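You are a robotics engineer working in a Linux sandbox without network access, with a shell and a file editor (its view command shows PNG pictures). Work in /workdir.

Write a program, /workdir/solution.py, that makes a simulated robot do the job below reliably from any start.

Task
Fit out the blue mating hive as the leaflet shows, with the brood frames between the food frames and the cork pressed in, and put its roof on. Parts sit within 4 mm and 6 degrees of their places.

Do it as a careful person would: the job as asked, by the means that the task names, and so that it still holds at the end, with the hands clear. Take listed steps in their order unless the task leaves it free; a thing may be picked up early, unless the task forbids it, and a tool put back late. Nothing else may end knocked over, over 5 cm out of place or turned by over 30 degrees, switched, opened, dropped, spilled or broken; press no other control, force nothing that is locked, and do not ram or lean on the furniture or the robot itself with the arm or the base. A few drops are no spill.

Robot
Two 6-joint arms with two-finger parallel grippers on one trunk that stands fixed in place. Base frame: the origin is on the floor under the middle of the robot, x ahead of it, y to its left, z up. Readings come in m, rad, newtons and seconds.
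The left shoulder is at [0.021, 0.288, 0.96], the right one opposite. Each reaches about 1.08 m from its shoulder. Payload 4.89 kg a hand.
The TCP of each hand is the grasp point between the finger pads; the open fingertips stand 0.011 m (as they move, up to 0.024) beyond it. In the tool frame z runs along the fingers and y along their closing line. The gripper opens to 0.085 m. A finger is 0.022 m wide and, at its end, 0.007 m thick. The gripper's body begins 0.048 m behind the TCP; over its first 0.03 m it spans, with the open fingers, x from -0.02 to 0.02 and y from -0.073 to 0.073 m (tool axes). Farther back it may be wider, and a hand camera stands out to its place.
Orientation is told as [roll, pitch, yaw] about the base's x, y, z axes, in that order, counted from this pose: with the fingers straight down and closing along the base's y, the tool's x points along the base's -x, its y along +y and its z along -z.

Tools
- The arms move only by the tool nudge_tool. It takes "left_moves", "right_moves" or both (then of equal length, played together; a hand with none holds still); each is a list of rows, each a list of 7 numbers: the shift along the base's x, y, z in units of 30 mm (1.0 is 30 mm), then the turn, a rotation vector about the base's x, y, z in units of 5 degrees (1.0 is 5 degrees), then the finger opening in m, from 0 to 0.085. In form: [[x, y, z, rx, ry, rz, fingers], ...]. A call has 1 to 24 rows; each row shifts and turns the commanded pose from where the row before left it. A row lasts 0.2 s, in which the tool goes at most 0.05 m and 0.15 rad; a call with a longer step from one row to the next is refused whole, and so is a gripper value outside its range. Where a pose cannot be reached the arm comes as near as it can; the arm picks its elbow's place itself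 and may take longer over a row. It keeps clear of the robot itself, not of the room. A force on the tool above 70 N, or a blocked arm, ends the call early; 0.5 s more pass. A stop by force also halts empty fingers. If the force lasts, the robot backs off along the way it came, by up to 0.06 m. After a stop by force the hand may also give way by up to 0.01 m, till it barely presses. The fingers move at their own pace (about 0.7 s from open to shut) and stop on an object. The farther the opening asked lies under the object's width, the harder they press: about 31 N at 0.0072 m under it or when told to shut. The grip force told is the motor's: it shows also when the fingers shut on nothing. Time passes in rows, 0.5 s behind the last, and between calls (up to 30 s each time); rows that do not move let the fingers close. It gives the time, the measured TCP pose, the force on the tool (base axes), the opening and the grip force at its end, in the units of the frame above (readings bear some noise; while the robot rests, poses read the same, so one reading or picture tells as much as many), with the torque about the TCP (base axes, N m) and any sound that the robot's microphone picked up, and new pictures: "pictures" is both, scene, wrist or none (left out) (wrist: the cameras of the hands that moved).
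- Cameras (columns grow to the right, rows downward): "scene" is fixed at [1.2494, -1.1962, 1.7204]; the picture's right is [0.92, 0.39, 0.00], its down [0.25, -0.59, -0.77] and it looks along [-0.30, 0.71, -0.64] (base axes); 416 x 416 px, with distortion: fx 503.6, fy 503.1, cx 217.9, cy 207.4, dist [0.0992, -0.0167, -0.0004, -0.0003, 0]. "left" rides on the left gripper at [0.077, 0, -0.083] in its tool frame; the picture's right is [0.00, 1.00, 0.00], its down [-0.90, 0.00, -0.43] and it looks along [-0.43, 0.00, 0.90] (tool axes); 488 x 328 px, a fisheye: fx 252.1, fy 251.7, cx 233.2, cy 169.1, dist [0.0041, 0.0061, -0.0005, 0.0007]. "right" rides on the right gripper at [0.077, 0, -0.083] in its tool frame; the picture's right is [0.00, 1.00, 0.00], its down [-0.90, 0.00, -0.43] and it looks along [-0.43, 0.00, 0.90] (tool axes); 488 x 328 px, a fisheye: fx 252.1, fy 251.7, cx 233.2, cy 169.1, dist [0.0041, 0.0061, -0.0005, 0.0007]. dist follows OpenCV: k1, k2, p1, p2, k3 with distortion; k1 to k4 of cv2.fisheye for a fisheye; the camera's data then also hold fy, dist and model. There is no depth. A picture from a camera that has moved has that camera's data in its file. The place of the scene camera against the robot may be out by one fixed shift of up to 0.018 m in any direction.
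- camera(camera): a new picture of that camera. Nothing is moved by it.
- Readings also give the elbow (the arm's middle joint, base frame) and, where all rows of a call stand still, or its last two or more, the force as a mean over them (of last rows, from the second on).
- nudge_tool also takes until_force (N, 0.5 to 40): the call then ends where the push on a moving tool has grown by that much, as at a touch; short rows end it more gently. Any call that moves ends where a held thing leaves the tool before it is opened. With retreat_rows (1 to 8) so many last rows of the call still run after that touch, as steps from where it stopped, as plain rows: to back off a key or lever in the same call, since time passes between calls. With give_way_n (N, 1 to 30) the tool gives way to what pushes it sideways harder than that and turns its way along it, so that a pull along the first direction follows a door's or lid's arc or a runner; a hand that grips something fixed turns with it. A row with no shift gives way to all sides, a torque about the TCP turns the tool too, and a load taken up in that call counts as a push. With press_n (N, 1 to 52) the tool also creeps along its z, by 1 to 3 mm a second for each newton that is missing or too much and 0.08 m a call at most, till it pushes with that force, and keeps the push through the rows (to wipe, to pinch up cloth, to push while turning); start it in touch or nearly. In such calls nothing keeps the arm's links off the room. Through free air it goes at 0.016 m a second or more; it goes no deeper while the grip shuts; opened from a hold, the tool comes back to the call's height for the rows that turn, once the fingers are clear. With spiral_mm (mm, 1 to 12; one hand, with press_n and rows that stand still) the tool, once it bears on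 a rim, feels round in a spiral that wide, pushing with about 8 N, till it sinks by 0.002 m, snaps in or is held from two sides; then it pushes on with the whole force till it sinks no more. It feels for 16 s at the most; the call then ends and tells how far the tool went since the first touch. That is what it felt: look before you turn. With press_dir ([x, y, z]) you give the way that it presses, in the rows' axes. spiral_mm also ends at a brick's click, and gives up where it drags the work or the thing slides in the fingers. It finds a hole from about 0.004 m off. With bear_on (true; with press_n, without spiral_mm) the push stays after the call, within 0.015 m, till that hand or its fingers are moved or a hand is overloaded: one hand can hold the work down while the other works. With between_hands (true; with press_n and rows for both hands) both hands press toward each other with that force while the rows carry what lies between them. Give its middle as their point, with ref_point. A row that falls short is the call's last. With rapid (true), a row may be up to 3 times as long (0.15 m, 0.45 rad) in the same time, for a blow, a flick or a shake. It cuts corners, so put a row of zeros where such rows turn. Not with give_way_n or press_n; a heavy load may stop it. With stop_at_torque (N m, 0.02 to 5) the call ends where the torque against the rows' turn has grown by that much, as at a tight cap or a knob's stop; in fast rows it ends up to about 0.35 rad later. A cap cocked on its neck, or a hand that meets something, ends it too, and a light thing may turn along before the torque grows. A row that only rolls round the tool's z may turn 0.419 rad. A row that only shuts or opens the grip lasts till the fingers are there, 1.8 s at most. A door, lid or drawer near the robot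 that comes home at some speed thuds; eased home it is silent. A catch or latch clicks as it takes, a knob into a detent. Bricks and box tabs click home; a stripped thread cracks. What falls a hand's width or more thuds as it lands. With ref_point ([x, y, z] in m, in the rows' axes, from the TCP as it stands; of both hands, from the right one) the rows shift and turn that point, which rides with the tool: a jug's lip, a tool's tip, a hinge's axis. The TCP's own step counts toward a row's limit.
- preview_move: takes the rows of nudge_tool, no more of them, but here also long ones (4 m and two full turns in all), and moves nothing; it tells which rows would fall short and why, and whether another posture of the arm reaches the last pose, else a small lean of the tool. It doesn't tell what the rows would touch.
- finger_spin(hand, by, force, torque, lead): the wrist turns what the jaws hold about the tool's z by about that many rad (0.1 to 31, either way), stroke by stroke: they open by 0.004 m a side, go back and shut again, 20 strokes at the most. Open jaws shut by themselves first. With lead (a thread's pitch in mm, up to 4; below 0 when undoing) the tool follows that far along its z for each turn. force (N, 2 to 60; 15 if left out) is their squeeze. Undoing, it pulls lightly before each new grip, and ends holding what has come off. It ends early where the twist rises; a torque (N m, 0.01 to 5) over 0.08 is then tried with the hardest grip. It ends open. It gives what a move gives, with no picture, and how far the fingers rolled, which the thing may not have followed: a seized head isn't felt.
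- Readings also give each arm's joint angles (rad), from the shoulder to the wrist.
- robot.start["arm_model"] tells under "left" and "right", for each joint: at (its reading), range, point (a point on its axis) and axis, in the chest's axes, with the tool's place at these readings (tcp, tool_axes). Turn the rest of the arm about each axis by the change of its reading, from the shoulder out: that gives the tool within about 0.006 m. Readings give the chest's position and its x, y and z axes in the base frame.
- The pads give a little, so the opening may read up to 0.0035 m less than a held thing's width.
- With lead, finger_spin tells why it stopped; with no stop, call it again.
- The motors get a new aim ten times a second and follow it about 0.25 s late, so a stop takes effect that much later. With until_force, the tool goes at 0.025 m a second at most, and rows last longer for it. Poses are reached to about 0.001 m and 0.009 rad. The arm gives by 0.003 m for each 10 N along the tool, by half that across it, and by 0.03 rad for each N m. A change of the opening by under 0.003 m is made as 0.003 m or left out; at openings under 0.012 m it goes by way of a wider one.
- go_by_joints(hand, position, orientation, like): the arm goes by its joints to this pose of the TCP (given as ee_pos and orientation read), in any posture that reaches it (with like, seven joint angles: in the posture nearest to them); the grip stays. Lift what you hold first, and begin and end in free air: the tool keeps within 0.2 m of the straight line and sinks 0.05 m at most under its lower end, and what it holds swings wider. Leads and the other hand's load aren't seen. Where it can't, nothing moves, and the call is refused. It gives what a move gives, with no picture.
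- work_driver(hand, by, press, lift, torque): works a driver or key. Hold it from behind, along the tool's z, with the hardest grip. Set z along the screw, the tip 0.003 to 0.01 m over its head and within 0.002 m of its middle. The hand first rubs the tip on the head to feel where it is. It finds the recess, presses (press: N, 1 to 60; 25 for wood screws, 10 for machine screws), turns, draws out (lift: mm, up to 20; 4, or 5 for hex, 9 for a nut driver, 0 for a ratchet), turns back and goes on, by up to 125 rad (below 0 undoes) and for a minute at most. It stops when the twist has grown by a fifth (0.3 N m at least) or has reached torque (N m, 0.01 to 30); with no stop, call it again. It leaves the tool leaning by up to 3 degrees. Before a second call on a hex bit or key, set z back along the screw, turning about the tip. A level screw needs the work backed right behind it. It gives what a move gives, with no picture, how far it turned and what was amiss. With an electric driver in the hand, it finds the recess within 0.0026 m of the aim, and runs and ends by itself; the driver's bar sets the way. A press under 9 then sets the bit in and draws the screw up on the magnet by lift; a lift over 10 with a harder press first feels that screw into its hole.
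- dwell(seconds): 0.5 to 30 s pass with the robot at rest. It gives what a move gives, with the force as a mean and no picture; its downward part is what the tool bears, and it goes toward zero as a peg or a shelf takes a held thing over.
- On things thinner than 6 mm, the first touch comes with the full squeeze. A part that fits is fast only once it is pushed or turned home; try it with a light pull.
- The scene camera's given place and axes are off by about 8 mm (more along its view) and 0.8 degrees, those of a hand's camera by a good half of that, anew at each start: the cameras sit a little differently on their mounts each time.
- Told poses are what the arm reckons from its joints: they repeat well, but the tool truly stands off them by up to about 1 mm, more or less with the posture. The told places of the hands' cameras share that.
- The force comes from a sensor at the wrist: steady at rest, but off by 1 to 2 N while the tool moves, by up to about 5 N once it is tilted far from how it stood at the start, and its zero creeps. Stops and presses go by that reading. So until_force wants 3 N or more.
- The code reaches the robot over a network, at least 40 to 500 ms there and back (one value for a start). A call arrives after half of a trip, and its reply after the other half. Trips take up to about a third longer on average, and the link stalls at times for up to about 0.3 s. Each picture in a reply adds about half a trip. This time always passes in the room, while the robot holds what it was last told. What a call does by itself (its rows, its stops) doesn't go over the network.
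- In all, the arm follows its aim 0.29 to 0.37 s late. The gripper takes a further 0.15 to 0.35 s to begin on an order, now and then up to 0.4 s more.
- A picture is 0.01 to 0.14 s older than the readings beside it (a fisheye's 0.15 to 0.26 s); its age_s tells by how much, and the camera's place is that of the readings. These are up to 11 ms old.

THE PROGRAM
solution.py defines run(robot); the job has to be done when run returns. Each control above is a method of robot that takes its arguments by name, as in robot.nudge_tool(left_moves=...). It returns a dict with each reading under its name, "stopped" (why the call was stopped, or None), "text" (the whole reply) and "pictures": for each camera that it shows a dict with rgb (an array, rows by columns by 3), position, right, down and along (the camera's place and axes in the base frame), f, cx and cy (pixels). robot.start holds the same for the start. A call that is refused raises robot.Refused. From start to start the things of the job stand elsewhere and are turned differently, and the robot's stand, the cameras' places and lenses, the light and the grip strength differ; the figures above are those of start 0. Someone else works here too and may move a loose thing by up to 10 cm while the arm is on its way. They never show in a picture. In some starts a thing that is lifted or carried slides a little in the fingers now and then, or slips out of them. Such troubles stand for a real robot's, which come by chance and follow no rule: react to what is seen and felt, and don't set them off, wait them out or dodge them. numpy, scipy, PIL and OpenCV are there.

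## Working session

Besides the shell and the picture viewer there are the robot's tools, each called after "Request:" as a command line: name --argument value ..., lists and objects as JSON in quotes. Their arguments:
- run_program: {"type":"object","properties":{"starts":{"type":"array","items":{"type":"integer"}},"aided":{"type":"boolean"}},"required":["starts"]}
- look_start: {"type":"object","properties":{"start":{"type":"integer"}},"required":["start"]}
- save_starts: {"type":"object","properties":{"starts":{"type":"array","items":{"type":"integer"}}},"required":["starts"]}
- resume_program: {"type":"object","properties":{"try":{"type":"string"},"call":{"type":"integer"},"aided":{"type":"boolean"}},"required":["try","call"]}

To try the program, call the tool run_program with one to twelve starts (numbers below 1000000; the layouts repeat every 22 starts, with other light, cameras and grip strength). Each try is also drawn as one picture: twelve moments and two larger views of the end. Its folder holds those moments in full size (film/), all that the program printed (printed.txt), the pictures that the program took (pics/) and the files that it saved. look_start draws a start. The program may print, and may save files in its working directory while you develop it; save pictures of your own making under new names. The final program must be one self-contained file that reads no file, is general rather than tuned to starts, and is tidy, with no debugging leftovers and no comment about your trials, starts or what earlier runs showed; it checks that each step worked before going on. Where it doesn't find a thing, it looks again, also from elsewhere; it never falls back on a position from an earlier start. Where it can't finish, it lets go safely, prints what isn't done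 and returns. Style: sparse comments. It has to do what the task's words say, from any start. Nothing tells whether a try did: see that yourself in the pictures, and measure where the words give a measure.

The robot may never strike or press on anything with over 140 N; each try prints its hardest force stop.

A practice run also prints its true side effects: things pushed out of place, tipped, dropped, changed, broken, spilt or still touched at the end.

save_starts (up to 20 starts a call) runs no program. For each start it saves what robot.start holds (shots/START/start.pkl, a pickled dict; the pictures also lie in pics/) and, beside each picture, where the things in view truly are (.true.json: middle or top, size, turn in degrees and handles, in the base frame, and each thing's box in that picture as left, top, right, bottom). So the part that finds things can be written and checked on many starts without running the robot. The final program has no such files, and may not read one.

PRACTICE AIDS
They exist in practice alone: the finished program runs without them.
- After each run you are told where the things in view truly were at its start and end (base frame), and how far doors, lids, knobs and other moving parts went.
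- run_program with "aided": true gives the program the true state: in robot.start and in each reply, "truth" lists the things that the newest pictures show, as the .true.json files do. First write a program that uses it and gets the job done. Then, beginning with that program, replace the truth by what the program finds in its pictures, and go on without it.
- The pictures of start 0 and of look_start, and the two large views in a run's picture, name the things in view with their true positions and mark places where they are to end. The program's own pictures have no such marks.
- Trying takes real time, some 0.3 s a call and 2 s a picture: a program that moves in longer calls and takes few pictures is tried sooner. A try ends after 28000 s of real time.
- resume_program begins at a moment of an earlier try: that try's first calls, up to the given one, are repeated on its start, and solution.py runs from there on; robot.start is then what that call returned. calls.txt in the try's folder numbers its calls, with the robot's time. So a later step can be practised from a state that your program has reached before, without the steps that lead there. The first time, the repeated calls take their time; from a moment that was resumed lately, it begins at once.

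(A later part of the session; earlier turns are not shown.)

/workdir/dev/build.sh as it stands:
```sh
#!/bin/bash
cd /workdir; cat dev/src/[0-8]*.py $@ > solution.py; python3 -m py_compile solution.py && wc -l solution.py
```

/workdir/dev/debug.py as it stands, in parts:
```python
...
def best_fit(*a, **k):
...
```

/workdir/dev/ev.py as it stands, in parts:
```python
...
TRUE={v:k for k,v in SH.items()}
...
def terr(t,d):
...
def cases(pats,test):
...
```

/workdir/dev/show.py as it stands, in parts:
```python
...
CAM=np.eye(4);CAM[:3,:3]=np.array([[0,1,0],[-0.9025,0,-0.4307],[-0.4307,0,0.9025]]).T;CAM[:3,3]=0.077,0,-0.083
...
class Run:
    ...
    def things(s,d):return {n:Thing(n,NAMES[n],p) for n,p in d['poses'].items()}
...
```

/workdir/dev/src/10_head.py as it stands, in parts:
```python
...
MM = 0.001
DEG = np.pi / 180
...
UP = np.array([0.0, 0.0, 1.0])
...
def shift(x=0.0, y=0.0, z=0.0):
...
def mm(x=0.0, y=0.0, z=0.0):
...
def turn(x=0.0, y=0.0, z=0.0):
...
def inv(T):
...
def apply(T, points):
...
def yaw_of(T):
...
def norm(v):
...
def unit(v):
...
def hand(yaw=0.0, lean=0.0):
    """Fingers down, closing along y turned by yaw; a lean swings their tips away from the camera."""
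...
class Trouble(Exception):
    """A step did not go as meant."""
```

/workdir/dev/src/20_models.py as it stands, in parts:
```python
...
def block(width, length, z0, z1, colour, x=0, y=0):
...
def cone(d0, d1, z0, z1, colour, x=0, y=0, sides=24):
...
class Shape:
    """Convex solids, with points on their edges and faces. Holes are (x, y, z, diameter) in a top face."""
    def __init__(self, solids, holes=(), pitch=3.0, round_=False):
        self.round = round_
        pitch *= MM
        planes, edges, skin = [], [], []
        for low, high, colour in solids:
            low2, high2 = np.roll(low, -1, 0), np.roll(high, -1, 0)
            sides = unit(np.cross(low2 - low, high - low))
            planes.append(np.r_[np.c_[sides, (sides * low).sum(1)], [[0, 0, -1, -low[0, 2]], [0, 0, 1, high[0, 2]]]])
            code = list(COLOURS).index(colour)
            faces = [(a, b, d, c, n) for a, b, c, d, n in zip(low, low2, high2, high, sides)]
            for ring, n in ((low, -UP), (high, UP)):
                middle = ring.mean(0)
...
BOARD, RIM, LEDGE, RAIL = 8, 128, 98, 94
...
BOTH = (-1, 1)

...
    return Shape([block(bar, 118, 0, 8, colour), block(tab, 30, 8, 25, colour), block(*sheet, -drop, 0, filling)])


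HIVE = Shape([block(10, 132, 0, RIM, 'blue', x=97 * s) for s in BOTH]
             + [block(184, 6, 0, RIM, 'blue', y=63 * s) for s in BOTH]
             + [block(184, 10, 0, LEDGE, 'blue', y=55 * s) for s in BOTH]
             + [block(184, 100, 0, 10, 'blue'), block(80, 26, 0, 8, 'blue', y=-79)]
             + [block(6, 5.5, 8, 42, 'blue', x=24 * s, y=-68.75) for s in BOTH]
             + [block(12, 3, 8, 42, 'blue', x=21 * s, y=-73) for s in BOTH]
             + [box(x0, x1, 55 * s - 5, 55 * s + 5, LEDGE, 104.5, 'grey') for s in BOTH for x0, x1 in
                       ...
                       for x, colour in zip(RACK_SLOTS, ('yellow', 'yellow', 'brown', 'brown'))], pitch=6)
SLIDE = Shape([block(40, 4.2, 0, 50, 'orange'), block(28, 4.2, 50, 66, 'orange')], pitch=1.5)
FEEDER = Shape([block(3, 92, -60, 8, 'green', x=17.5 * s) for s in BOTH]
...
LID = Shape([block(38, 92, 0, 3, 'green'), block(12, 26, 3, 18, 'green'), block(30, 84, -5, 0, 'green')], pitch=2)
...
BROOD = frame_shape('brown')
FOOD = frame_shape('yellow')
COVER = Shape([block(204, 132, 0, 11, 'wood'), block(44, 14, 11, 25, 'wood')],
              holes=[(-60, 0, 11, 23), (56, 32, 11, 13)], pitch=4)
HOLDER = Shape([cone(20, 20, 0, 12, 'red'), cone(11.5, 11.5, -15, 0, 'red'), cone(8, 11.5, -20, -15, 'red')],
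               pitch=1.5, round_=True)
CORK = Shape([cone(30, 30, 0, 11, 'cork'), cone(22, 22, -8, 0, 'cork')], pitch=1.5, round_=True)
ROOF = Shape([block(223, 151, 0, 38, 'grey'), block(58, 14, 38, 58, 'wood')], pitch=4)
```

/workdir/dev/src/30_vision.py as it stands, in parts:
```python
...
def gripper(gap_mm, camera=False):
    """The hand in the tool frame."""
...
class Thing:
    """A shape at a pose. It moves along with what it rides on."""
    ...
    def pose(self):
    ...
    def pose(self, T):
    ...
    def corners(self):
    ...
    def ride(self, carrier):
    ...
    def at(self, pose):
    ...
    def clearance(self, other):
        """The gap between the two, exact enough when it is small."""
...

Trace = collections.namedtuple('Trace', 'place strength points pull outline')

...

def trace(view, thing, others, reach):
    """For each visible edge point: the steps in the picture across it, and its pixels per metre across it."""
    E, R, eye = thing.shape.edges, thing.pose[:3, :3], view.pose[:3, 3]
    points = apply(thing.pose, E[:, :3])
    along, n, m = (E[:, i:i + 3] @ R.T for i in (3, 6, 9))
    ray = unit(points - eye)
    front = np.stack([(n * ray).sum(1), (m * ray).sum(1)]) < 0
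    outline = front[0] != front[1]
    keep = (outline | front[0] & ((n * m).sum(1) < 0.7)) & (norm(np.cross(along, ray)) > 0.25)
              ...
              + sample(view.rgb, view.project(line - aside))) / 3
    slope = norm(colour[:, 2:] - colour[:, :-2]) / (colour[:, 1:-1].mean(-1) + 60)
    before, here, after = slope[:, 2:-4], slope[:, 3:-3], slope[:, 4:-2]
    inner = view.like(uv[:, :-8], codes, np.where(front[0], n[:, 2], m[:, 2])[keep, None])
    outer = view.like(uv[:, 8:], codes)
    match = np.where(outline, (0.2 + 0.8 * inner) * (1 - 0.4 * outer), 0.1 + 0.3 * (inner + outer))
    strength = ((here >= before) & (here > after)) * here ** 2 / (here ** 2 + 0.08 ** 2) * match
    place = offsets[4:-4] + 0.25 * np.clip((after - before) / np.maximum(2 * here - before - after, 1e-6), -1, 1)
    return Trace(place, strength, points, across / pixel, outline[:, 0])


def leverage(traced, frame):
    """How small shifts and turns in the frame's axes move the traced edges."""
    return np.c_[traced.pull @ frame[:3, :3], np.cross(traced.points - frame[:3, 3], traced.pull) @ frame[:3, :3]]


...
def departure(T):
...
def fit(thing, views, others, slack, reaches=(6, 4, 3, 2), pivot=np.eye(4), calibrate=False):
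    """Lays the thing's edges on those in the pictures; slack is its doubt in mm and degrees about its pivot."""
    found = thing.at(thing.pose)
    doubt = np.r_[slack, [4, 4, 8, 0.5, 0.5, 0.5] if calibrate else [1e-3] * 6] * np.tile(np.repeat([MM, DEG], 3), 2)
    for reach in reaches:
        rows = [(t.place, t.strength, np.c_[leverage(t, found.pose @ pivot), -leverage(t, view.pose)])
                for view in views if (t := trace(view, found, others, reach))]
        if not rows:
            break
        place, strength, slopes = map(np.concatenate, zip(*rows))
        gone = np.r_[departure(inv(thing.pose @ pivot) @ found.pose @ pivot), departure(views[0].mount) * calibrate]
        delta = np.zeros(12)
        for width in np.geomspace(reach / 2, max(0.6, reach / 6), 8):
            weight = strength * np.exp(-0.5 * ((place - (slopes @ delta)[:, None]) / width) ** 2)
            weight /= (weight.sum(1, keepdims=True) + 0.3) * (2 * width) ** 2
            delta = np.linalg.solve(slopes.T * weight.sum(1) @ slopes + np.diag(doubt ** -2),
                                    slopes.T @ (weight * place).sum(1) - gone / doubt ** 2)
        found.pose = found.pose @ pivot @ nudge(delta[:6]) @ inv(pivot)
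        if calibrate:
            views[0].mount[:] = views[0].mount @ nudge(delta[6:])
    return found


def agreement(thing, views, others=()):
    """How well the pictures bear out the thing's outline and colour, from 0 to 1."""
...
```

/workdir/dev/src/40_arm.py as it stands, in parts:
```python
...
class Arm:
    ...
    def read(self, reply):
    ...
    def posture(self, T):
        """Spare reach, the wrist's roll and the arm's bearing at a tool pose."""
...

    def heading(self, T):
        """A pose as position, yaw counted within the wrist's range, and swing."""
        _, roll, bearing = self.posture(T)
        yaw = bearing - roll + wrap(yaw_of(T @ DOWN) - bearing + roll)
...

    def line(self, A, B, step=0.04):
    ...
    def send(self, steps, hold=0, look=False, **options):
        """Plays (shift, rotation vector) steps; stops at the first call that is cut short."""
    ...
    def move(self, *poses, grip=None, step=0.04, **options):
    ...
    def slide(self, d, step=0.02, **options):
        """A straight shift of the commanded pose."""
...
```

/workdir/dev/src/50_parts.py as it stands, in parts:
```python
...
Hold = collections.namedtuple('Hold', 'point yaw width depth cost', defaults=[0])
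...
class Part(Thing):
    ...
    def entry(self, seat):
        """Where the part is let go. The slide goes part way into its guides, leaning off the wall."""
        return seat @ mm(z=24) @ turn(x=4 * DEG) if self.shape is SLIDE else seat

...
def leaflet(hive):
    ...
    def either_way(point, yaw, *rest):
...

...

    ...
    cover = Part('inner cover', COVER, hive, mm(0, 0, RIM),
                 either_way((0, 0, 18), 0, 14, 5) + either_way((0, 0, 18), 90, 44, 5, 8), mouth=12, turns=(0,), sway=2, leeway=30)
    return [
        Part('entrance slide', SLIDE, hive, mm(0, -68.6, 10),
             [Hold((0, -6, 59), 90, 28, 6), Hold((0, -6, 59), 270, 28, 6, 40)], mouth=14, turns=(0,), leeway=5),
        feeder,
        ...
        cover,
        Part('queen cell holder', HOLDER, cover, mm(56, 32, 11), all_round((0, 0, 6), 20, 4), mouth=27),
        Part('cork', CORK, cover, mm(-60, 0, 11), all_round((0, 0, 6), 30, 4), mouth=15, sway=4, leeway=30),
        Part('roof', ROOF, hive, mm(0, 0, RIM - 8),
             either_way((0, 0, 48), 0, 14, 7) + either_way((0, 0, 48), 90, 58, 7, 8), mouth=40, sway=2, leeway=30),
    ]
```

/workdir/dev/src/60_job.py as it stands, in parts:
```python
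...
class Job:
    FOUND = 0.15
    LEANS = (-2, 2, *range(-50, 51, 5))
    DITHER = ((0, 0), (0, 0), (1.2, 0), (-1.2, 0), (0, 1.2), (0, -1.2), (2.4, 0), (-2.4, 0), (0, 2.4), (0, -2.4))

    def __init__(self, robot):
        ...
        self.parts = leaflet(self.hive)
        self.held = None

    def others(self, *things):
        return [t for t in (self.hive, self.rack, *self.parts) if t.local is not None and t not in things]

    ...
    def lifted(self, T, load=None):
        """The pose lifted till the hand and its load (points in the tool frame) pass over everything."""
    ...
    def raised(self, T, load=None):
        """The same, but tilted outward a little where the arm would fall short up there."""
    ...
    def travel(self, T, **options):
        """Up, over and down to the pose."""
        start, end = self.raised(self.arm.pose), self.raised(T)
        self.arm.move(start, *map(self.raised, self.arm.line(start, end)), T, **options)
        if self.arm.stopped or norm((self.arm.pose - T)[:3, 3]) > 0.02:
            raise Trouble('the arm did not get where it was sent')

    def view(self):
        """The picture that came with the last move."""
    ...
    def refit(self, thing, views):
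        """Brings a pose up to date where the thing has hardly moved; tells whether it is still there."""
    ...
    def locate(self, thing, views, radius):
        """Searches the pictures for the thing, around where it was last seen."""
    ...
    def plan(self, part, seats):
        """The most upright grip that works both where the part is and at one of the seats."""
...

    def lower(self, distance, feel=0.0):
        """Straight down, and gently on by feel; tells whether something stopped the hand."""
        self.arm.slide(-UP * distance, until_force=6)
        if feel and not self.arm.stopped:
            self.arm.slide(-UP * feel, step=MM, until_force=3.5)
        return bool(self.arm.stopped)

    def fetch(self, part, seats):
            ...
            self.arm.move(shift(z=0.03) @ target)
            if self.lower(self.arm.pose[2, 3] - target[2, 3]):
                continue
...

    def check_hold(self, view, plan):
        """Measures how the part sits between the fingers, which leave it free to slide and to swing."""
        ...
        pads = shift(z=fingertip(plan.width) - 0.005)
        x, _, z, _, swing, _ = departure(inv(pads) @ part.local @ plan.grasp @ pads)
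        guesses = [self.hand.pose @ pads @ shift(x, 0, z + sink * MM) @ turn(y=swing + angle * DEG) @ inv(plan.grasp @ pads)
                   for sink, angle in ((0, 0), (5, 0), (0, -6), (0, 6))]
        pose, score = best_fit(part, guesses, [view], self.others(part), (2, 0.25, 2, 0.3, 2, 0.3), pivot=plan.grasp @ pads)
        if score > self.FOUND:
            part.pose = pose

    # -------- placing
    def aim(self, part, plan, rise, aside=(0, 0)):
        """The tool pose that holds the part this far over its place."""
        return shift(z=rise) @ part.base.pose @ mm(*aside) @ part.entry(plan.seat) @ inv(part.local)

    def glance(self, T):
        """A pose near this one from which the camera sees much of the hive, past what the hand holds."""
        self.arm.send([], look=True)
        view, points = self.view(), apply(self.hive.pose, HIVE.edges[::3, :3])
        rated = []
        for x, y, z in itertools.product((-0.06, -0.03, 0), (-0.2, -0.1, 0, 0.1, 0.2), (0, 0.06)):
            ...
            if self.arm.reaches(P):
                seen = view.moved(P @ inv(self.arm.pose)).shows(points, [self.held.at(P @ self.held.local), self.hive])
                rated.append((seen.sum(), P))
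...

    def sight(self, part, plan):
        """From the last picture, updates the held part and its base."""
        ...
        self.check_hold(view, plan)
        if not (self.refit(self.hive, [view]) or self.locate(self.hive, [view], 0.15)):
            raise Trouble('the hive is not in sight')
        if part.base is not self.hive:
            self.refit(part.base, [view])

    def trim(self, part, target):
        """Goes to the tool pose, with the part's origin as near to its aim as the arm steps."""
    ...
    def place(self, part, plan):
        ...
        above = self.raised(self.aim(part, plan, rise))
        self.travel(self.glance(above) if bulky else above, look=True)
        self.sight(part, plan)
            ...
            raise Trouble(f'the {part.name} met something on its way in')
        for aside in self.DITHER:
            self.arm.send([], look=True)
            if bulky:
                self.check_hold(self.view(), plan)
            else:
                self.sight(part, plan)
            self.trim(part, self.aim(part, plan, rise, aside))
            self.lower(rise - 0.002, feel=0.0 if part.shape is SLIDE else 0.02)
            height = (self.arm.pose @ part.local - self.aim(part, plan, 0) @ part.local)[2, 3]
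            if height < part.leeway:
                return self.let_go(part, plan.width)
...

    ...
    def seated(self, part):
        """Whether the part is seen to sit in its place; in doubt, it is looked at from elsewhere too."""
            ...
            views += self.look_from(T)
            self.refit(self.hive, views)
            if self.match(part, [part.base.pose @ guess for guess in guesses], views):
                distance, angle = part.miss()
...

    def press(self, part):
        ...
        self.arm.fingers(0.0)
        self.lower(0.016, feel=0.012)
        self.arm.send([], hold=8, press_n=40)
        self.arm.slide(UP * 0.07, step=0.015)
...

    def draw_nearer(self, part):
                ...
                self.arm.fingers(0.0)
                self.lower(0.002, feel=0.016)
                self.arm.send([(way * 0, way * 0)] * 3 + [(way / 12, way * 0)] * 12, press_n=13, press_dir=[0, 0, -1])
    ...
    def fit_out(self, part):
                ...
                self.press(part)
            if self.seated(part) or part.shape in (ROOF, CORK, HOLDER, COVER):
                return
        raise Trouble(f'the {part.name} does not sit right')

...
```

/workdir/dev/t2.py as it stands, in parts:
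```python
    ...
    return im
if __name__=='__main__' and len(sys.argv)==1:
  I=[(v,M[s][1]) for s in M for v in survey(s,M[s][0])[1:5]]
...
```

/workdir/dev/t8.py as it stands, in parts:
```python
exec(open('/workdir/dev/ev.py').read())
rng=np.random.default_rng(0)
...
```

View /workdir/view/m.png

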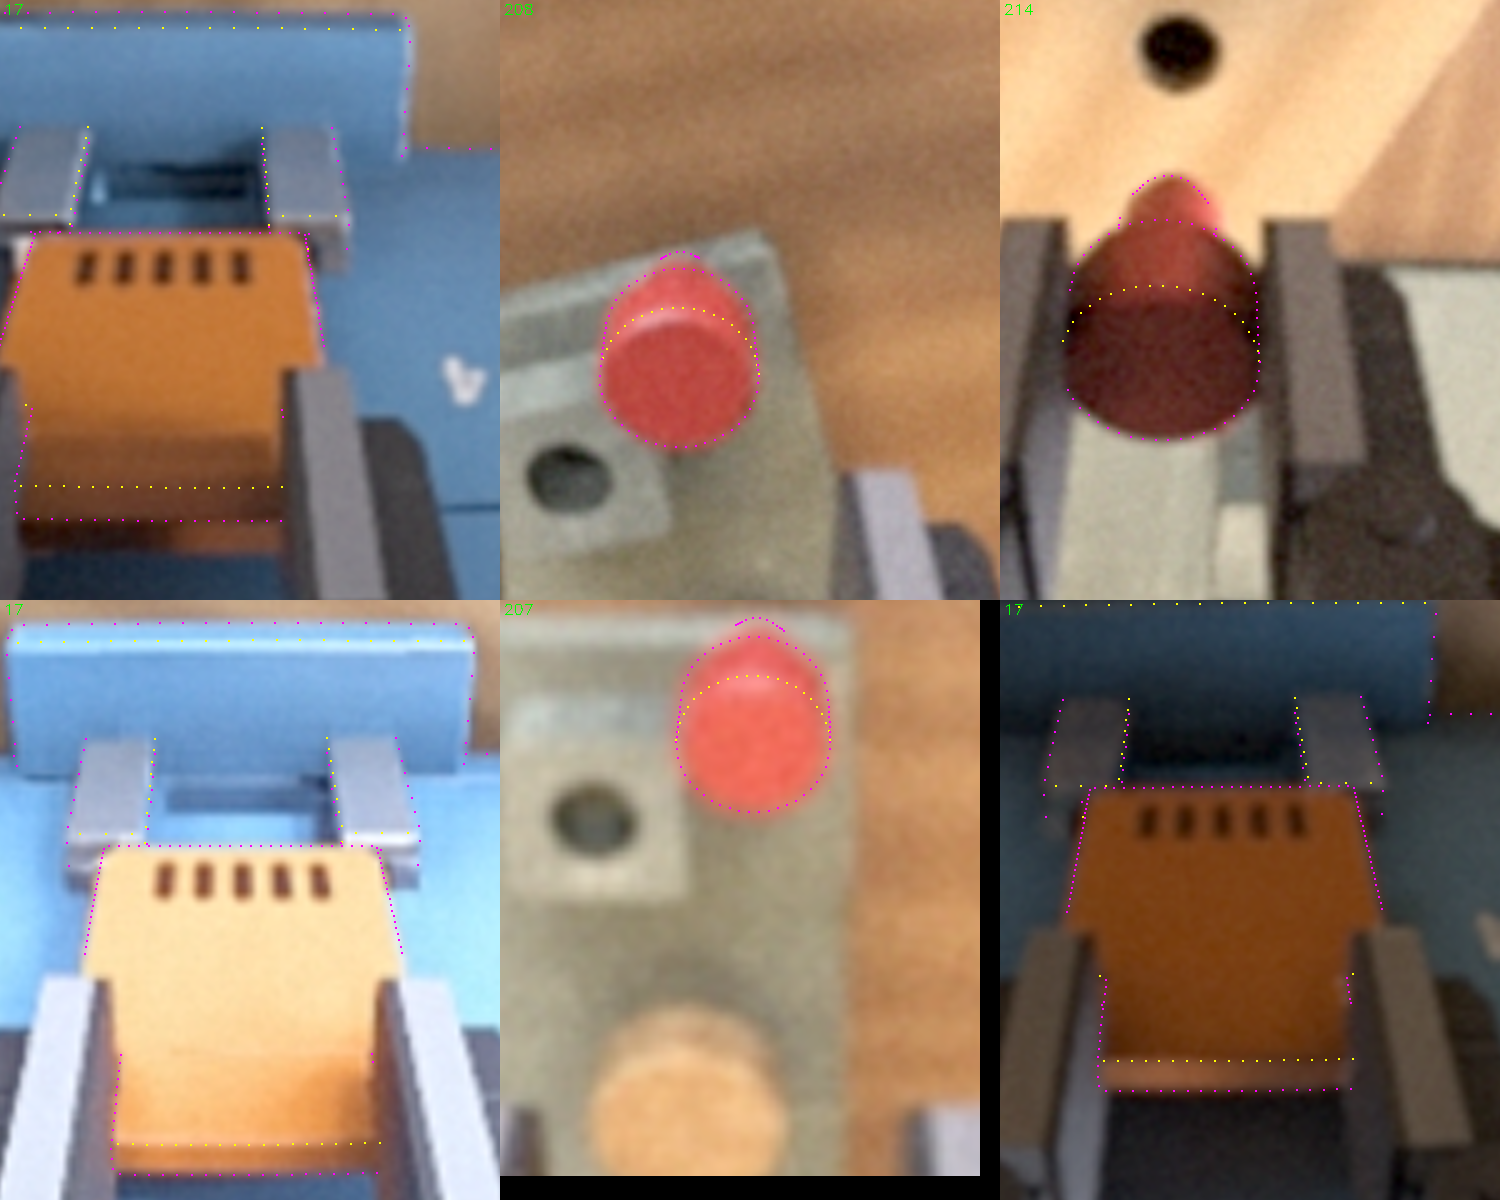

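```bash
cd /workdir; cat > dev/dims.py <<'E'
exec(open('/workdir/dev/ev.py').read())
src=open('/workdir/dev/src/30_vision.py').read();a=src.index('def trace');b=src.index('def leverage')
exec(src[a:b].replace('def trace','def trace2').replace('return Trace(place, strength, points, across / pixel, outline[:, 0])','t=Trace(place, strength, points, across / pixel, outline[:, 0]);return place,strength,leverage(t,thing.pose),E[keep]'))
def dims(shape,runs,maxd=.3,fixed=(),limit=150):
    items=[];done=set();SL=(3,3,.5,1,1,1)
    for name,r,d in cases(runs,lambda d:True):
        if (name,d['npic']) in done or len(items)>limit:continue
        done.add((name,d['npic']));T=r.things(d);v=None
        for n,t in T.items():
            if t.shape is not shape or norm(t.corners.mean(0)-(d['tool']@CAM)[:3,3])>maxd or TRUE[shape] not in d['truth']:continue
            e,x=terr(t,d)
            if norm(e)>.008 or x['tilt']>1:continue
            v=v or r.view(d);O=[o for o in T.values() if o is not t]
            t=t.at(shift(z=-e[2])@shift(*t.pose[:3,3])@turn(z=yaw_of(t.pose)))
            f=fit(t,[v],O,(3,3,.05,.1,.1,1));tr=trace2(v,f,O,3)
            if tr and len(tr[0])>35 and agreement(f,[v],O)>.2:items.append(tr)
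    keys={}
    def key(p,n):
        ax=int(np.argmax(abs(n)));c=p[ax]*1000
        if abs(n[ax])<.999 or shape.round and ax<2:return ('r',round(norm(p[:2])*1000) if shape.round else 0,1)
        return ('z',round(c,1),int(n[2])) if ax==2 else ('xy'[ax],round(abs(c) if sym[ax] else c,1),int(np.sign(c*n[ax])) if sym[ax] else int(n[ax]))
    sym=(True,shape is not HIVE)
    rows=[np.array([[keys.setdefault(key(e[:3],e[i:i+3]),len(keys)) for i in(6,9)] for e in E]) for _,_,_,E in items]
    K=len(keys);x=np.zeros(K);J=[]
    for (place,st,sl,E),ks in zip(items,rows):
        D=np.zeros((len(E),K))
        for c,i in enumerate((6,9)):np.add.at(D,(np.arange(len(E)),ks[:,c]),(sl[:,:3]*E[:,i:i+3]).sum(1)*MM)
        J.append(D)
    dl=[np.zeros(6) for _ in items];pri=np.diag((np.r_[SL]*np.repeat([MM,DEG],3))**-2)
    fx=np.array([1e4 if (k[0],k[1]) in fixed else .3 for k in keys])
    for width in np.geomspace(1.5,.7,8):
        H=np.diag(fx);g=np.zeros(K);keep=[]
        for (place,st,sl,E),D,d in zip(items,J,dl):
            w=st*np.exp(-.5*((place-(sl@d+D@x)[:,None])/width)**2);w/=(w.sum(1,keepdims=True)+.3)*(4*width)**2
            W=w.sum(1);b=(w*place).sum(1);A=sl;Ai=np.linalg.inv(A.T*W@A+pri);B=A.T*W@D
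            H+=D.T*W@D-B.T@Ai@B;g+=D.T@b-B.T@Ai@(A.T@b);keep.append((Ai,A.T@b,B))
        x=np.linalg.solve(H,g);dl=[Ai@(b-B@x) for Ai,b,B in keep]
    sd=np.sqrt(np.diag(np.linalg.inv(H)))
    print(TRUE[shape],len(items),'pics:',' '.join(f'{k[0]}{k[1]}{"+-"[k[2]<0]}>{k[1]+x[i]*k[2]:.1f}({sd[i]:.1f})' for k,i in sorted(keys.items()) if sd[i]<1.2))
if __name__=='__main__':
  for n in sys.argv[2].split(','):dims(globals()[n],sys.argv[1].split(','),maxd=.35 if n in('HIVE','ROOF','COVER') else .25)
E
python3 dev/dims.py '01[45]*' COVER,HOLDER,CORK,SLIDE,EXCLUDER,BROOD,FOOD,LID,FEEDER
```

```text
inner cover 20 pics: r0+>0.9(0.2) x22.0+>21.6(0.3) x48.5+>49.1(0.9) x49.5+>50.5(0.9) x62.5->62.2(0.8) x71.5->71.1(1.1) x102.0+>102.2(0.3) y7.0+>6.4(0.2) y11.5->10.9(0.9) y25.5+>26.0(0.9) y38.5->37.9(1.0) y66.0+>66.2(0.2) z0.0->1.1(0.8) z11.0+>10.9(0.4) z25.0+>25.5(0.6)
queen cell holder 5 pics: r4+>3.3(0.7) r5+>4.5(0.5) r6+>5.7(0.5) r10+>9.8(0.1) z12.0+>11.5(1.1)
vent cork 9 pics: r15+>14.9(0.1) z0.0->0.1(1.0) z11.0+>11.2(0.9)
entrance slide 27 pics: x14.0+>13.9(0.1) x20.0+>20.2(0.1) y2.1+>1.9(0.1) z0.0->0.5(1.0) z50.0+>49.7(0.8) z66.0+>65.8(0.7)
queen excluder 99 pics: x2.0+>2.4(0.2) x4.0+>4.3(0.0) y15.0+>14.9(0.1) y48.0+>47.2(0.2) y59.0+>59.0(0.2) z-80.0->-80.0(0.8) z0.0->0.5(0.4) z8.0+>8.0(0.4) z25.0+>25.1(0.4)
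brood frame 151 pics: x6.0+>6.0(0.1) x8.2+>8.1(0.2) x10.0+>10.1(0.0) y15.0+>14.4(0.1) y46.0+>46.6(0.1) y59.0+>58.8(0.1) z-75.0->-71.8(0.7) z0.0->0.4(0.3) z8.0+>7.6(0.3) z25.0+>24.5(0.3)
food frame 91 pics: x6.0+>6.0(0.1) x8.2+>7.9(0.3) x10.0+>10.2(0.0) y15.0+>14.6(0.1) y46.0+>46.6(0.2) y59.0+>58.8(0.2) z-75.0->-73.4(1.1) z0.0->0.8(0.4) z8.0+>8.0(0.4) z25.0+>24.9(0.3)
feeder lid 109 pics: x6.0+>5.9(0.1) x19.0+>19.1(0.1) y13.0+>12.9(0.1) y46.0+>46.2(0.1) z0.0->0.6(0.5) z3.0+>3.5(0.4) z18.0+>17.7(0.4)
frame feeder 51 pics: x10.0+>9.8(0.1) x16.0->15.8(0.1) x19.0+>19.0(0.1) y43.0->43.1(0.2) y46.0+>46.2(0.2) y59.0+>58.9(0.3) z-60.0->-60.3(1.1) z0.0->-1.7(0.9) z8.0+>8.1(0.6)
```

```bash
cd /workdir; cat > dev/ed.py <<'E'
def sub(p,*pairs):
    p='/workdir/dev/'+p if p.endswith('.py') else [f for f in __import__('glob').glob('/workdir/dev/src/'+p+'*')][0]
    s=open(p).read()
    for a,b in pairs:
        assert s.count(a)==1,(a,s.count(a))
        s=s.replace(a,b)
    open(p,'w').write(s)
E
python3 - <<'E'
import sys;sys.path.insert(0,'dev');from ed import sub
sub('20',
("""def frame_shape(colour, filling='comb', bar=20, tab=12, sheet=(16.5, 92), drop=75):
    return Shape([block(bar, 118, 0, 8, colour), block(tab, 30, 8, 25, colour), block(*sheet, -drop, 0, filling)])
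""","""def frame_shape(colour):
    return Shape([block(20.2, 117.6, 0, 8, colour), block(12, 29.4, 8, 25, colour), block(13.5, 84, -75, 0, 'comb')]
                 + [block(16, 5, -75, 0, 'comb', y=44.3 * s) for s in BOTH])
"""),
("EXCLUDER = frame_shape('grey', 'grey', bar=8, tab=8, sheet=(4, 96), drop=80)","EXCLUDER = Shape([block(8.4, 118, 0, 8, 'grey'), block(8.4, 30, 8, 25, 'grey'), block(4.4, 95, -80, 0, 'grey')])"),
("8, 42, 'blue', x=24","8, 42, 'grey', x=24"),("8, 42, 'blue', x=21","8, 42, 'grey', x=21"),
("SLIDE = Shape([block(40, 4.2, 0, 50, 'orange'), block(28, 4.2, 50, 66, 'orange')]","SLIDE = Shape([block(40.2, 4, 0, 50, 'orange'), block(28, 4, 50, 66, 'orange')]"),
("""COVER = Shape([block(204, 132, 0, 11, 'wood'), block(44, 14, 11, 25, 'wood')],
              holes=[(-60, 0, 11, 23), (56, 32, 11, 13)], pitch=4)""",
"""COVER = Shape([block(204, 132, 0, 7, 'wood'), block(182, 118, -4, 0, 'wood'), block(43.5, 13.4, 7, 21, 'wood')],
              holes=[(-60, 0, 7, 22), (56.2, 32, 7, 12)], pitch=4)"""),
("[cone(20, 20, 0, 12, 'red'), cone(11.5, 11.5, -15, 0, 'red'), cone(8, 11.5, -20, -15, 'red')]","[cone(19.6, 19.6, 0, 12, 'red'), cone(11, 11, -14, 0, 'red'), cone(6.6, 11, -20, -14, 'red')]"),
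("cone(30, 30, 0, 11, 'cork')","cone(29.8, 29.8, 0, 11, 'cork')"),
("""        self.round = round_
        pitch *= MM
""","""        self.round = round_
        self.pitch = pitch = pitch * MM
"""),
)
sub('30',
("""        rows = [(t.place, t.strength, np.c_[leverage(t, found.pose @ pivot), -leverage(t, view.pose)])
""","""        rows = [(t.place, t.strength, t.share, np.c_[leverage(t, found.pose @ pivot), -leverage(t, view.pose)])
"""),
("place, strength, slopes = map","place, strength, share, slopes = map"),
("weight /= (weight.sum(1, keepdims=True) + 0.3) * (2 * width) ** 2","weight *= share / (weight.sum(1, keepdims=True) + 0.3) / (2 * width) ** 2"),
("'place strength points pull outline'","'place strength share points pull outline'"),
("    return Trace(place, strength, points,","    share = np.minimum(thing.shape.pitch * norm(np.cross(along, ray))[keep, None] / pixel / 4, 1)\n    return Trace(place, strength, share, points,"),
)
sub('dims.py',("'return Trace(place, strength, points, across / pixel, outline[:, 0])','t=Trace(place, strength, points,","'return Trace(place, strength, share, points, across / pixel, outline[:, 0])','t=Trace(place, strength, share, points,"))
sub('50',
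("return seat @ mm(z=24) @ turn(x=4 * DEG)","return seat @ mm(0, 1, 24) @ turn(x=4 * DEG)"),
("either_way((0, 0, 18), 0, 14, 5) + either_way((0, 0, 18), 90, 44, 5, 8), mouth=12, turns=(0,), sway=2, leeway=30)","either_way((0, 0, 14), 0, 14, 5) + either_way((0, 0, 14), 90, 44, 5, 8), mouth=12, turns=(0,), sway=2, leeway=2)"),
("mm(56, 32, 11)","mm(56.2, 32, 7)"),("mm(-60, 0, 11)","mm(-60, 0, 7)"),
("ROOF, hive, mm(0, 0, RIM - 8)","ROOF, cover, mm(0, 0, -8)"),
("[Hold((0, -6, 59), 90, 28, 6), Hold((0, -6, 59), 270","[Hold((0, -7, 59), 90, 28, 6), Hold((0, -7, 59), 270"),
)
sub('60',
("    DITHER = ((0, 0), (0, 0), (1.2, 0), (-1.2, 0), (0, 1.2), (0, -1.2), (2.4, 0), (-2.4, 0), (0, 2.4), (0, -2.4))",
 "    DITHER = ((0, 0), (1.2, 0), (-1.2, 0), (0, 1.2), (0, -1.2), (2.4, 0), (-2.4, 0), (0, 2.4), (0, -2.4), (0, 0))"),
("""        start, end = self.raised(self.arm.pose), self.raised(T)
        self.arm.move(start, *map(self.raised, self.arm.line(start, end)), T, **options)
""","""        start, end = self.raised(self.arm.pose), self.raised(T)
        between = [self.arm.drawn_in(self.lifted(P)) for P in self.arm.line(start, end)]
        self.arm.move(start, *between, end, T, **options)
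"""),
("""    def lower(self, distance, feel=0.0):
        \"\"\"Straight down, and gently on by feel; tells whether something stopped the hand.\"\"\"
        self.arm.slide(-UP * distance, until_force=6)
        if feel and not self.arm.stopped:
            self.arm.slide(-UP * feel, step=MM, until_force=3.5)
        return bool(self.arm.stopped)
""","""    def lower(self, distance, step=0.0015):
        \"\"\"Gently down; tells whether something stopped the hand.\"\"\"
        self.arm.slide(-UP * distance, step=step, until_force=4)
        return bool(self.arm.stopped)
"""),
("if self.lower(self.arm.pose[2, 3] - target[2, 3]):","if self.lower(self.arm.pose[2, 3] - target[2, 3], step=0.003):"),
("""        x, _, z, _, swing, _ = departure(inv(pads) @ part.local @ plan.grasp @ pads)
        guesses = [self.hand.pose @ pads @ shift(x, 0, z + sink * MM) @ turn(y=swing + angle * DEG) @ inv(plan.grasp @ pads)
                   for sink, angle in ((0, 0), (5, 0), (0, -6), (0, 6))]
        pose, score = best_fit(part, guesses, [view], self.others(part), (2, 0.25, 2, 0.3, 2, 0.3), pivot=plan.grasp @ pads)
        if score > self.FOUND:
            part.pose = pose
""","""        pivot = plan.grasp @ pads
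        slack = (1.5, 1, 1.2, 1, 0.8, 0.01 if part.shape.round else 0.7)
        slipped = [part.pose @ pivot @ mm(z=sink) @ turn(y=swing * DEG) @ inv(pivot) for sink, swing in self.SLIPS]
        (pose, score), (other, rival) = (best_fit(part, guesses, [view], self.others(part), slack, pivot=pivot)
                                         for guesses in ([part.pose], slipped))
        if max(score, rival) > self.FOUND:
            part.pose = other if rival > 1.1 * score + 0.02 else pose
"""),
("    LEANS =","    SLIPS = ((4, 0), (8, 0), (0, -6), (0, 6))\n    LEANS ="),
("""        \"\"\"The tool pose that holds the part this far over its place.\"\"\"
        return shift(z=rise) @ part.base.pose @ mm(*aside) @ part.entry(plan.seat) @ inv(part.local)
""","""        \"\"\"The tool pose that holds the part this far over its place. With the slide, the hand leans clear of the wall.\"\"\"
        for lean in range(10 if part.shape is SLIDE else 1):
            T = part.entry(plan.seat) @ turn(x=lean * DEG) @ inv(part.local)
            if part.shape is not SLIDE or gripper(round(plan.width / MM)).at(self.hive.pose @ T).clearance(self.hive) > 0.5 * MM:
                break
        return shift(z=rise) @ part.base.pose @ mm(*aside) @ T
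""".replace("gripper(round(plan.width / MM)).at(self.hive.pose @ T)","Thing('hand', gripper(28), self.hive.pose @ T)")),
("""    def glance(self, T):
        \"\"\"A pose near this one from which the camera sees much of the hive, past what the hand holds.\"\"\"
        self.arm.send([], look=True)
        view, points = self.view(), apply(self.hive.pose, HIVE.edges[::3, :3])
""","""    def glance(self, T, thing):
        \"\"\"A pose near this one from which the camera sees much of the thing, past what the hand holds.\"\"\"
        self.arm.send([], look=True)
        view, points = self.view(), apply(thing.pose, thing.shape.edges[::3, :3])
"""),
("[self.held.at(P @ self.held.local), self.hive]","[self.held.at(P @ self.held.local), thing]"),
("""        if not (self.refit(self.hive, [view]) or self.locate(self.hive, [view], 0.15)):
            raise Trouble('the hive is not in sight')
        if part.base is not self.hive:
            self.refit(part.base, [view])
""","""        if not (self.refit(self.anchor, [view]) or self.locate(self.anchor, [view], 0.15)):
            raise Trouble('the hive is not in sight')
        if part.base is not self.anchor:
            self.refit(part.base, [view])
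"""),
("self.glance(above) if","self.glance(above, self.anchor) if"),
("        self.held = None\n\n    def others","        self.held = None\n        self.anchor = self.hive\n\n    def others"),
("""        for aside in self.DITHER:
            self.arm.send([], look=True)
            if bulky:
                self.check_hold(self.view(), plan)
            else:
                self.sight(part, plan)
            self.trim(part, self.aim(part, plan, rise, aside))
            self.lower(rise - 0.002, feel=0.0 if part.shape is SLIDE else 0.02)
""","""        for aside in self.DITHER:
            self.arm.send([], look=True)
            if bulky:
                self.check_hold(self.view(), plan)
            else:
                self.sight(part, plan)
            on_rim = part.shape is SLIDE or rise > 0.02
            self.trim(part, self.aim(part, plan, rise, aside[::-1] if on_rim else aside))
            self.lower(rise + (0.0 if part.shape is SLIDE else 0.012))
"""),
("            self.refit(self.hive, views)\n","            self.refit(self.anchor, views)\n"),
("        self.lower(0.016, feel=0.012)\n","        self.lower(0.03)\n"),
("self.lower(0.002, feel=0.016)","self.lower(0.02)"),
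("""            if self.seated(part) or part.shape in (ROOF, CORK, HOLDER, COVER):
                return
""","""            if self.seated(part) or part.shape in (ROOF, CORK):
                if part.shape is COVER:
                    part.ride(None)
                    self.hive.ride(part)
                    self.anchor = part
                return
"""),
)
sub('40',("    def heading(self, T):","""    def drawn_in(self, T):
        \"\"\"The pose moved toward the shoulder as far as it takes to reach it.\"\"\"
        inward = unit(np.r_[(self.base - T[:3, 3])[:2], 0])
        while (spare := self.posture(T)[0]) < self.SPARE:
            T = shift(*inward * (self.SPARE - spare + MM)) @ T
        return T

    def heading(self, T):"""))
E
sed -i "s/def bulk//" dev/debug.py; python3 dev/t8.py brood,food,excl,lid,slide; dev/build.sh dev/debug.py
```

```text
brood 46 mean [  0.5  -0.1  -0.4] sd [  0.8   0.6   0.6] max [  2.0   1.7   2.2]
food 24 mean [ -0.2  -0.0  -0.1] sd [  0.8   0.4   1.0] max [  2.8   1.1   3.1]
excl 15 mean [  0.1  -0.2  -0.0] sd [  1.2   0.7   0.5] max [  3.3   1.5   1.1]
lid 31 mean [ -0.1  -0.1   0.4] sd [  0.8   0.5   1.1] max [  1.9   1.1   2.8]
slide 17 mean [ -0.1   0.2   0.1] sd [  0.8   0.5   1.0] max [  1.9   1.1   1.9]
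1205 solution.py
```

Request:
run_program --starts '[14,15,0,10]' --aided true

```text
start 14: the program ran to its end; ended at 387 s after 138 calls; force stops 0; side effects: none; picture: runs/016_start14/film.png
truly, at the start (base frame, m): hive body middle [0.838, -0.313, 0.809], turned 67.0 degrees; frame feeder middle [0.721, -0.148, 0.813], turned -45.0 degrees; queen excluder middle [0.689, -0.116, 0.811], turned -45.0 degrees; food frame middle [0.581, -0.008, 0.814], turned -45.0 degrees; brood frame middle [0.636, -0.064, 0.814], turned -45.0 degrees; brood frame middle [0.664, -0.091, 0.814], turned -45.0 degrees; food frame middle [0.609, -0.036, 0.814], turned -45.0 degrees; feeder lid middle [0.631, -0.247, 0.764], turned 168.0 degrees; entrance slide middle [0.54, -0.165, 0.786], turned -45.0 degrees; inner cover middle [0.989, -0.639, 0.765], turned -45.0 degrees; queen cell holder middle [0.433, -0.103, 0.753], turned 36.0 degrees; hive roof middle [1.107, -0.522, 0.782], turned -45.0 degrees; vent cork middle [0.509, -0.085, 0.762], turned -45.0 degrees; frame rack middle [0.615, -0.12, 0.795], turned -45.0 degrees
truly, at the end (base frame, m): hive body middle [0.838, -0.313, 0.809], turned 67.0 degrees; frame feeder middle [0.799, -0.373, 0.817], turned 68.0 degrees; queen excluder middle [0.808, -0.347, 0.815], turned 68.0 degrees; food frame middle [0.581, -0.008, 0.814], turned -45.0 degrees; brood frame middle [0.841, -0.27, 0.818], turned 67.0 degrees; brood frame middle [0.829, -0.299, 0.818], turned 67.0 degrees; food frame middle [0.697, -0.153, 0.803], turned -146.0 degrees; feeder lid middle [0.799, -0.373, 0.856], turned -113.0 degrees; entrance slide middle [0.889, -0.334, 0.788], turned 67.0 degrees; inner cover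 middle [0.989, -0.639, 0.765], turned -45.0 degrees; queen cell holder middle [0.433, -0.103, 0.753], turned 36.0 degrees; hive roof middle [1.107, -0.522, 0.782], turned -45.0 degrees; vent cork middle [0.509, -0.085, 0.762], turned -45.0 degrees; frame rack middle [0.615, -0.12, 0.795], turned -45.0 degrees; leaflet middle [1.103, -0.187, 0.878], turned -46.0 degrees
EXC the arm did not get where it was sent

start 15: the program ran to its end; ended at 576 s after 232 calls; force stops 0; side effects: none; picture: runs/016_start15/film.png
truly, at the start (base frame, m): hive body middle [0.817, -0.305, 0.809], turned -24.0 degrees; frame feeder middle [0.686, -0.184, 0.813], turned -45.0 degrees; queen excluder middle [0.653, -0.151, 0.811], turned -45.0 degrees; food frame middle [0.546, -0.044, 0.814], turned -45.0 degrees; brood frame middle [0.601, -0.099, 0.814], turned -45.0 degrees; brood frame middle [0.629, -0.126, 0.814], turned -45.0 degrees; food frame middle [0.573, -0.071, 0.814], turned -45.0 degrees; feeder lid middle [0.512, -0.29, 0.762], turned -39.0 degrees; entrance slide middle [0.504, -0.2, 0.786], turned -45.0 degrees; inner cover middle [0.889, -0.618, 0.765], turned -51.0 degrees; queen cell holder middle [0.422, -0.083, 0.761], turned -87.0 degrees; hive roof middle [1.018, -0.514, 0.782], turned -51.0 degrees; vent cork middle [0.474, -0.12, 0.762], turned -45.0 degrees; frame rack middle [0.58, -0.155, 0.795], turned -45.0 degrees
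truly, at the end (base frame, m): hive body middle [0.817, -0.305, 0.809], turned -24.0 degrees; frame feeder middle [0.759, -0.265, 0.817], turned -24.0 degrees; queen excluder middle [0.783, -0.276, 0.815], turned -24.0 degrees; food frame middle [0.888, -0.322, 0.818], turned -24.0 degrees; brood frame middle [0.86, -0.31, 0.818], turned -24.0 degrees; brood frame middle [0.832, -0.298, 0.818], turned -24.0 degrees; food frame middle [0.803, -0.285, 0.818], turned -24.0 degrees; feeder lid middle [0.759, -0.265, 0.856], turned -24.0 degrees; entrance slide middle [0.794, -0.356, 0.788], turned -24.0 degrees; inner cover middle [0.823, -0.293, 0.881], turned -24.0 degrees; queen cell holder middle [0.887, -0.288, 0.875], turned -112.0 degrees; hive roof middle [0.823, -0.293, 0.892], turned 156.0 degrees; vent cork middle [0.768, -0.269, 0.882], turned -56.0 degrees; frame rack middle [0.58, -0.155, 0.795], turned -45.0 degrees; leaflet middle [1.082, -0.167, 0.878], turned -50.0 degrees

start 0: the program ran to its end; ended at 312 s after 122 calls; force stops 0; side effects: none; picture: runs/016_start0/film.png
truly, at the start (base frame, m): hive body middle [0.867, -0.251, 0.809], turned 109.0 degrees; frame feeder middle [0.721, -0.078, 0.813], turned -45.0 degrees; queen excluder middle [0.689, -0.045, 0.811], turned -45.0 degrees; food frame middle [0.581, 0.062, 0.814], turned -45.0 degrees; brood frame middle [0.636, 0.007, 0.814], turned -45.0 degrees; brood frame middle [0.664, -0.02, 0.814], turned -45.0 degrees; food frame middle [0.609, 0.035, 0.814], turned -45.0 degrees; feeder lid middle [0.643, -0.207, 0.763], turned -22.0 degrees; entrance slide middle [0.54, -0.094, 0.786], turned -45.0 degrees; inner cover middle [0.978, -0.548, 0.765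], turned -48.0 degrees; queen cell holder middle [0.45, -0.058, 0.769], turned -98.0 degrees; hive roof middle [1.101, -0.437, 0.782], turned -48.0 degrees; vent cork middle [0.509, -0.014, 0.762], turned -45.0 degrees; frame rack middle [0.615, -0.049, 0.795], turned -45.0 degrees
truly, at the end (base frame, m): hive body middle [0.868, -0.255, 0.809], turned 108.0 degrees; frame feeder middle [0.878, -0.326, 0.817], turned 108.0 degrees; queen excluder middle [0.689, -0.045, 0.811], turned -45.0 degrees; food frame middle [0.581, 0.062, 0.814], turned -45.0 degrees; brood frame middle [0.636, 0.007, 0.814], turned -45.0 degrees; brood frame middle [0.664, -0.02, 0.814], turned -45.0 degrees; food frame middle [0.609, 0.035, 0.814], turned -45.0 degrees; feeder lid middle [0.879, -0.326, 0.856], turned -72.0 degrees; entrance slide middle [0.921, -0.237, 0.788], turned 109.0 degrees; inner cover middle [0.978, -0.548, 0.765], turned -48.0 degrees; queen cell holder middle [0.45, -0.058, 0.769], turned -98.0 degrees; hive roof middle [1.101, -0.437, 0.782], turned -48.0 degrees; vent cork middle [0.509, -0.014, 0.762], turned -45.0 degrees; roof board middle [1.044, -0.489, 0.749], turned -48.0 degrees; leaflet middle [1.133, -0.074, 0.878], turned -27.0 degrees; frame rack middle [0.615, -0.049, 0.795], turned -45.0 degrees
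EXC the feeder lid does not sit right

start 10: the program ran to its end; ended at 601 s after 225 calls; force stops 0; side effects: none; picture: runs/016_start10/film.png
truly, at the start (base frame, m): hive body middle [0.883, -0.209, 0.809], turned 34.0 degrees; frame feeder middle [0.721, -0.078, 0.813], turned -45.0 degrees; queen excluder middle [0.689, -0.045, 0.811], turned -45.0 degrees; food frame middle [0.581, 0.062, 0.814], turned -45.0 degrees; brood frame middle [0.636, 0.007, 0.814], turned -45.0 degrees; brood frame middle [0.664, -0.02, 0.814], turned -45.0 degrees; food frame middle [0.609, 0.035, 0.814], turned -45.0 degrees; feeder lid middle [0.581, -0.14, 0.764], turned -41.0 degrees; entrance slide middle [0.54, -0.094, 0.786], turned -45.0 degrees; inner cover middle [0.94, -0.515, 0.765], turned 140.0 degrees; queen cell holder middle [0.458, -0.037, 0.769], turned -49.0 degrees; hive roof middle [1.089, -0.35, 0.78], turned 163.0 degrees; vent cork middle [0.526, -0.011, 0.762], turned 20.0 degrees; frame rack middle [0.615, -0.049, 0.795], turned -45.0 degrees
truly, at the end (base frame, m): hive body middle [0.881, -0.208, 0.809], turned 34.0 degrees; frame feeder middle [0.816, -0.237, 0.817], turned 34.0 degrees; queen excluder middle [0.839, -0.221, 0.815], turned 34.0 degrees; food frame middle [0.857, -0.209, 0.818], turned 34.0 degrees; brood frame middle [0.882, -0.191, 0.818], turned 34.0 degrees; brood frame middle [0.909, -0.175, 0.818], turned 34.0 degrees; food frame middle [0.933, -0.158, 0.818], turned -146.0 degrees; feeder lid middle [0.817, -0.236, 0.856], turned -146.0 degrees; entrance slide middle [0.912, -0.254, 0.788], turned 33.0 degrees; inner cover middle [0.874, -0.198, 0.881], turned 34.0 degrees; queen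 cell holder middle [0.903, -0.14, 0.875], turned 76.0 degrees; hive roof middle [1.089, -0.35, 0.78], turned 163.0 degrees; vent cork middle [0.526, -0.011, 0.762], turned 20.0 degrees; frame rack middle [0.615, -0.049, 0.795], turned -45.0 degrees
EXC the cork could not be gripped
```

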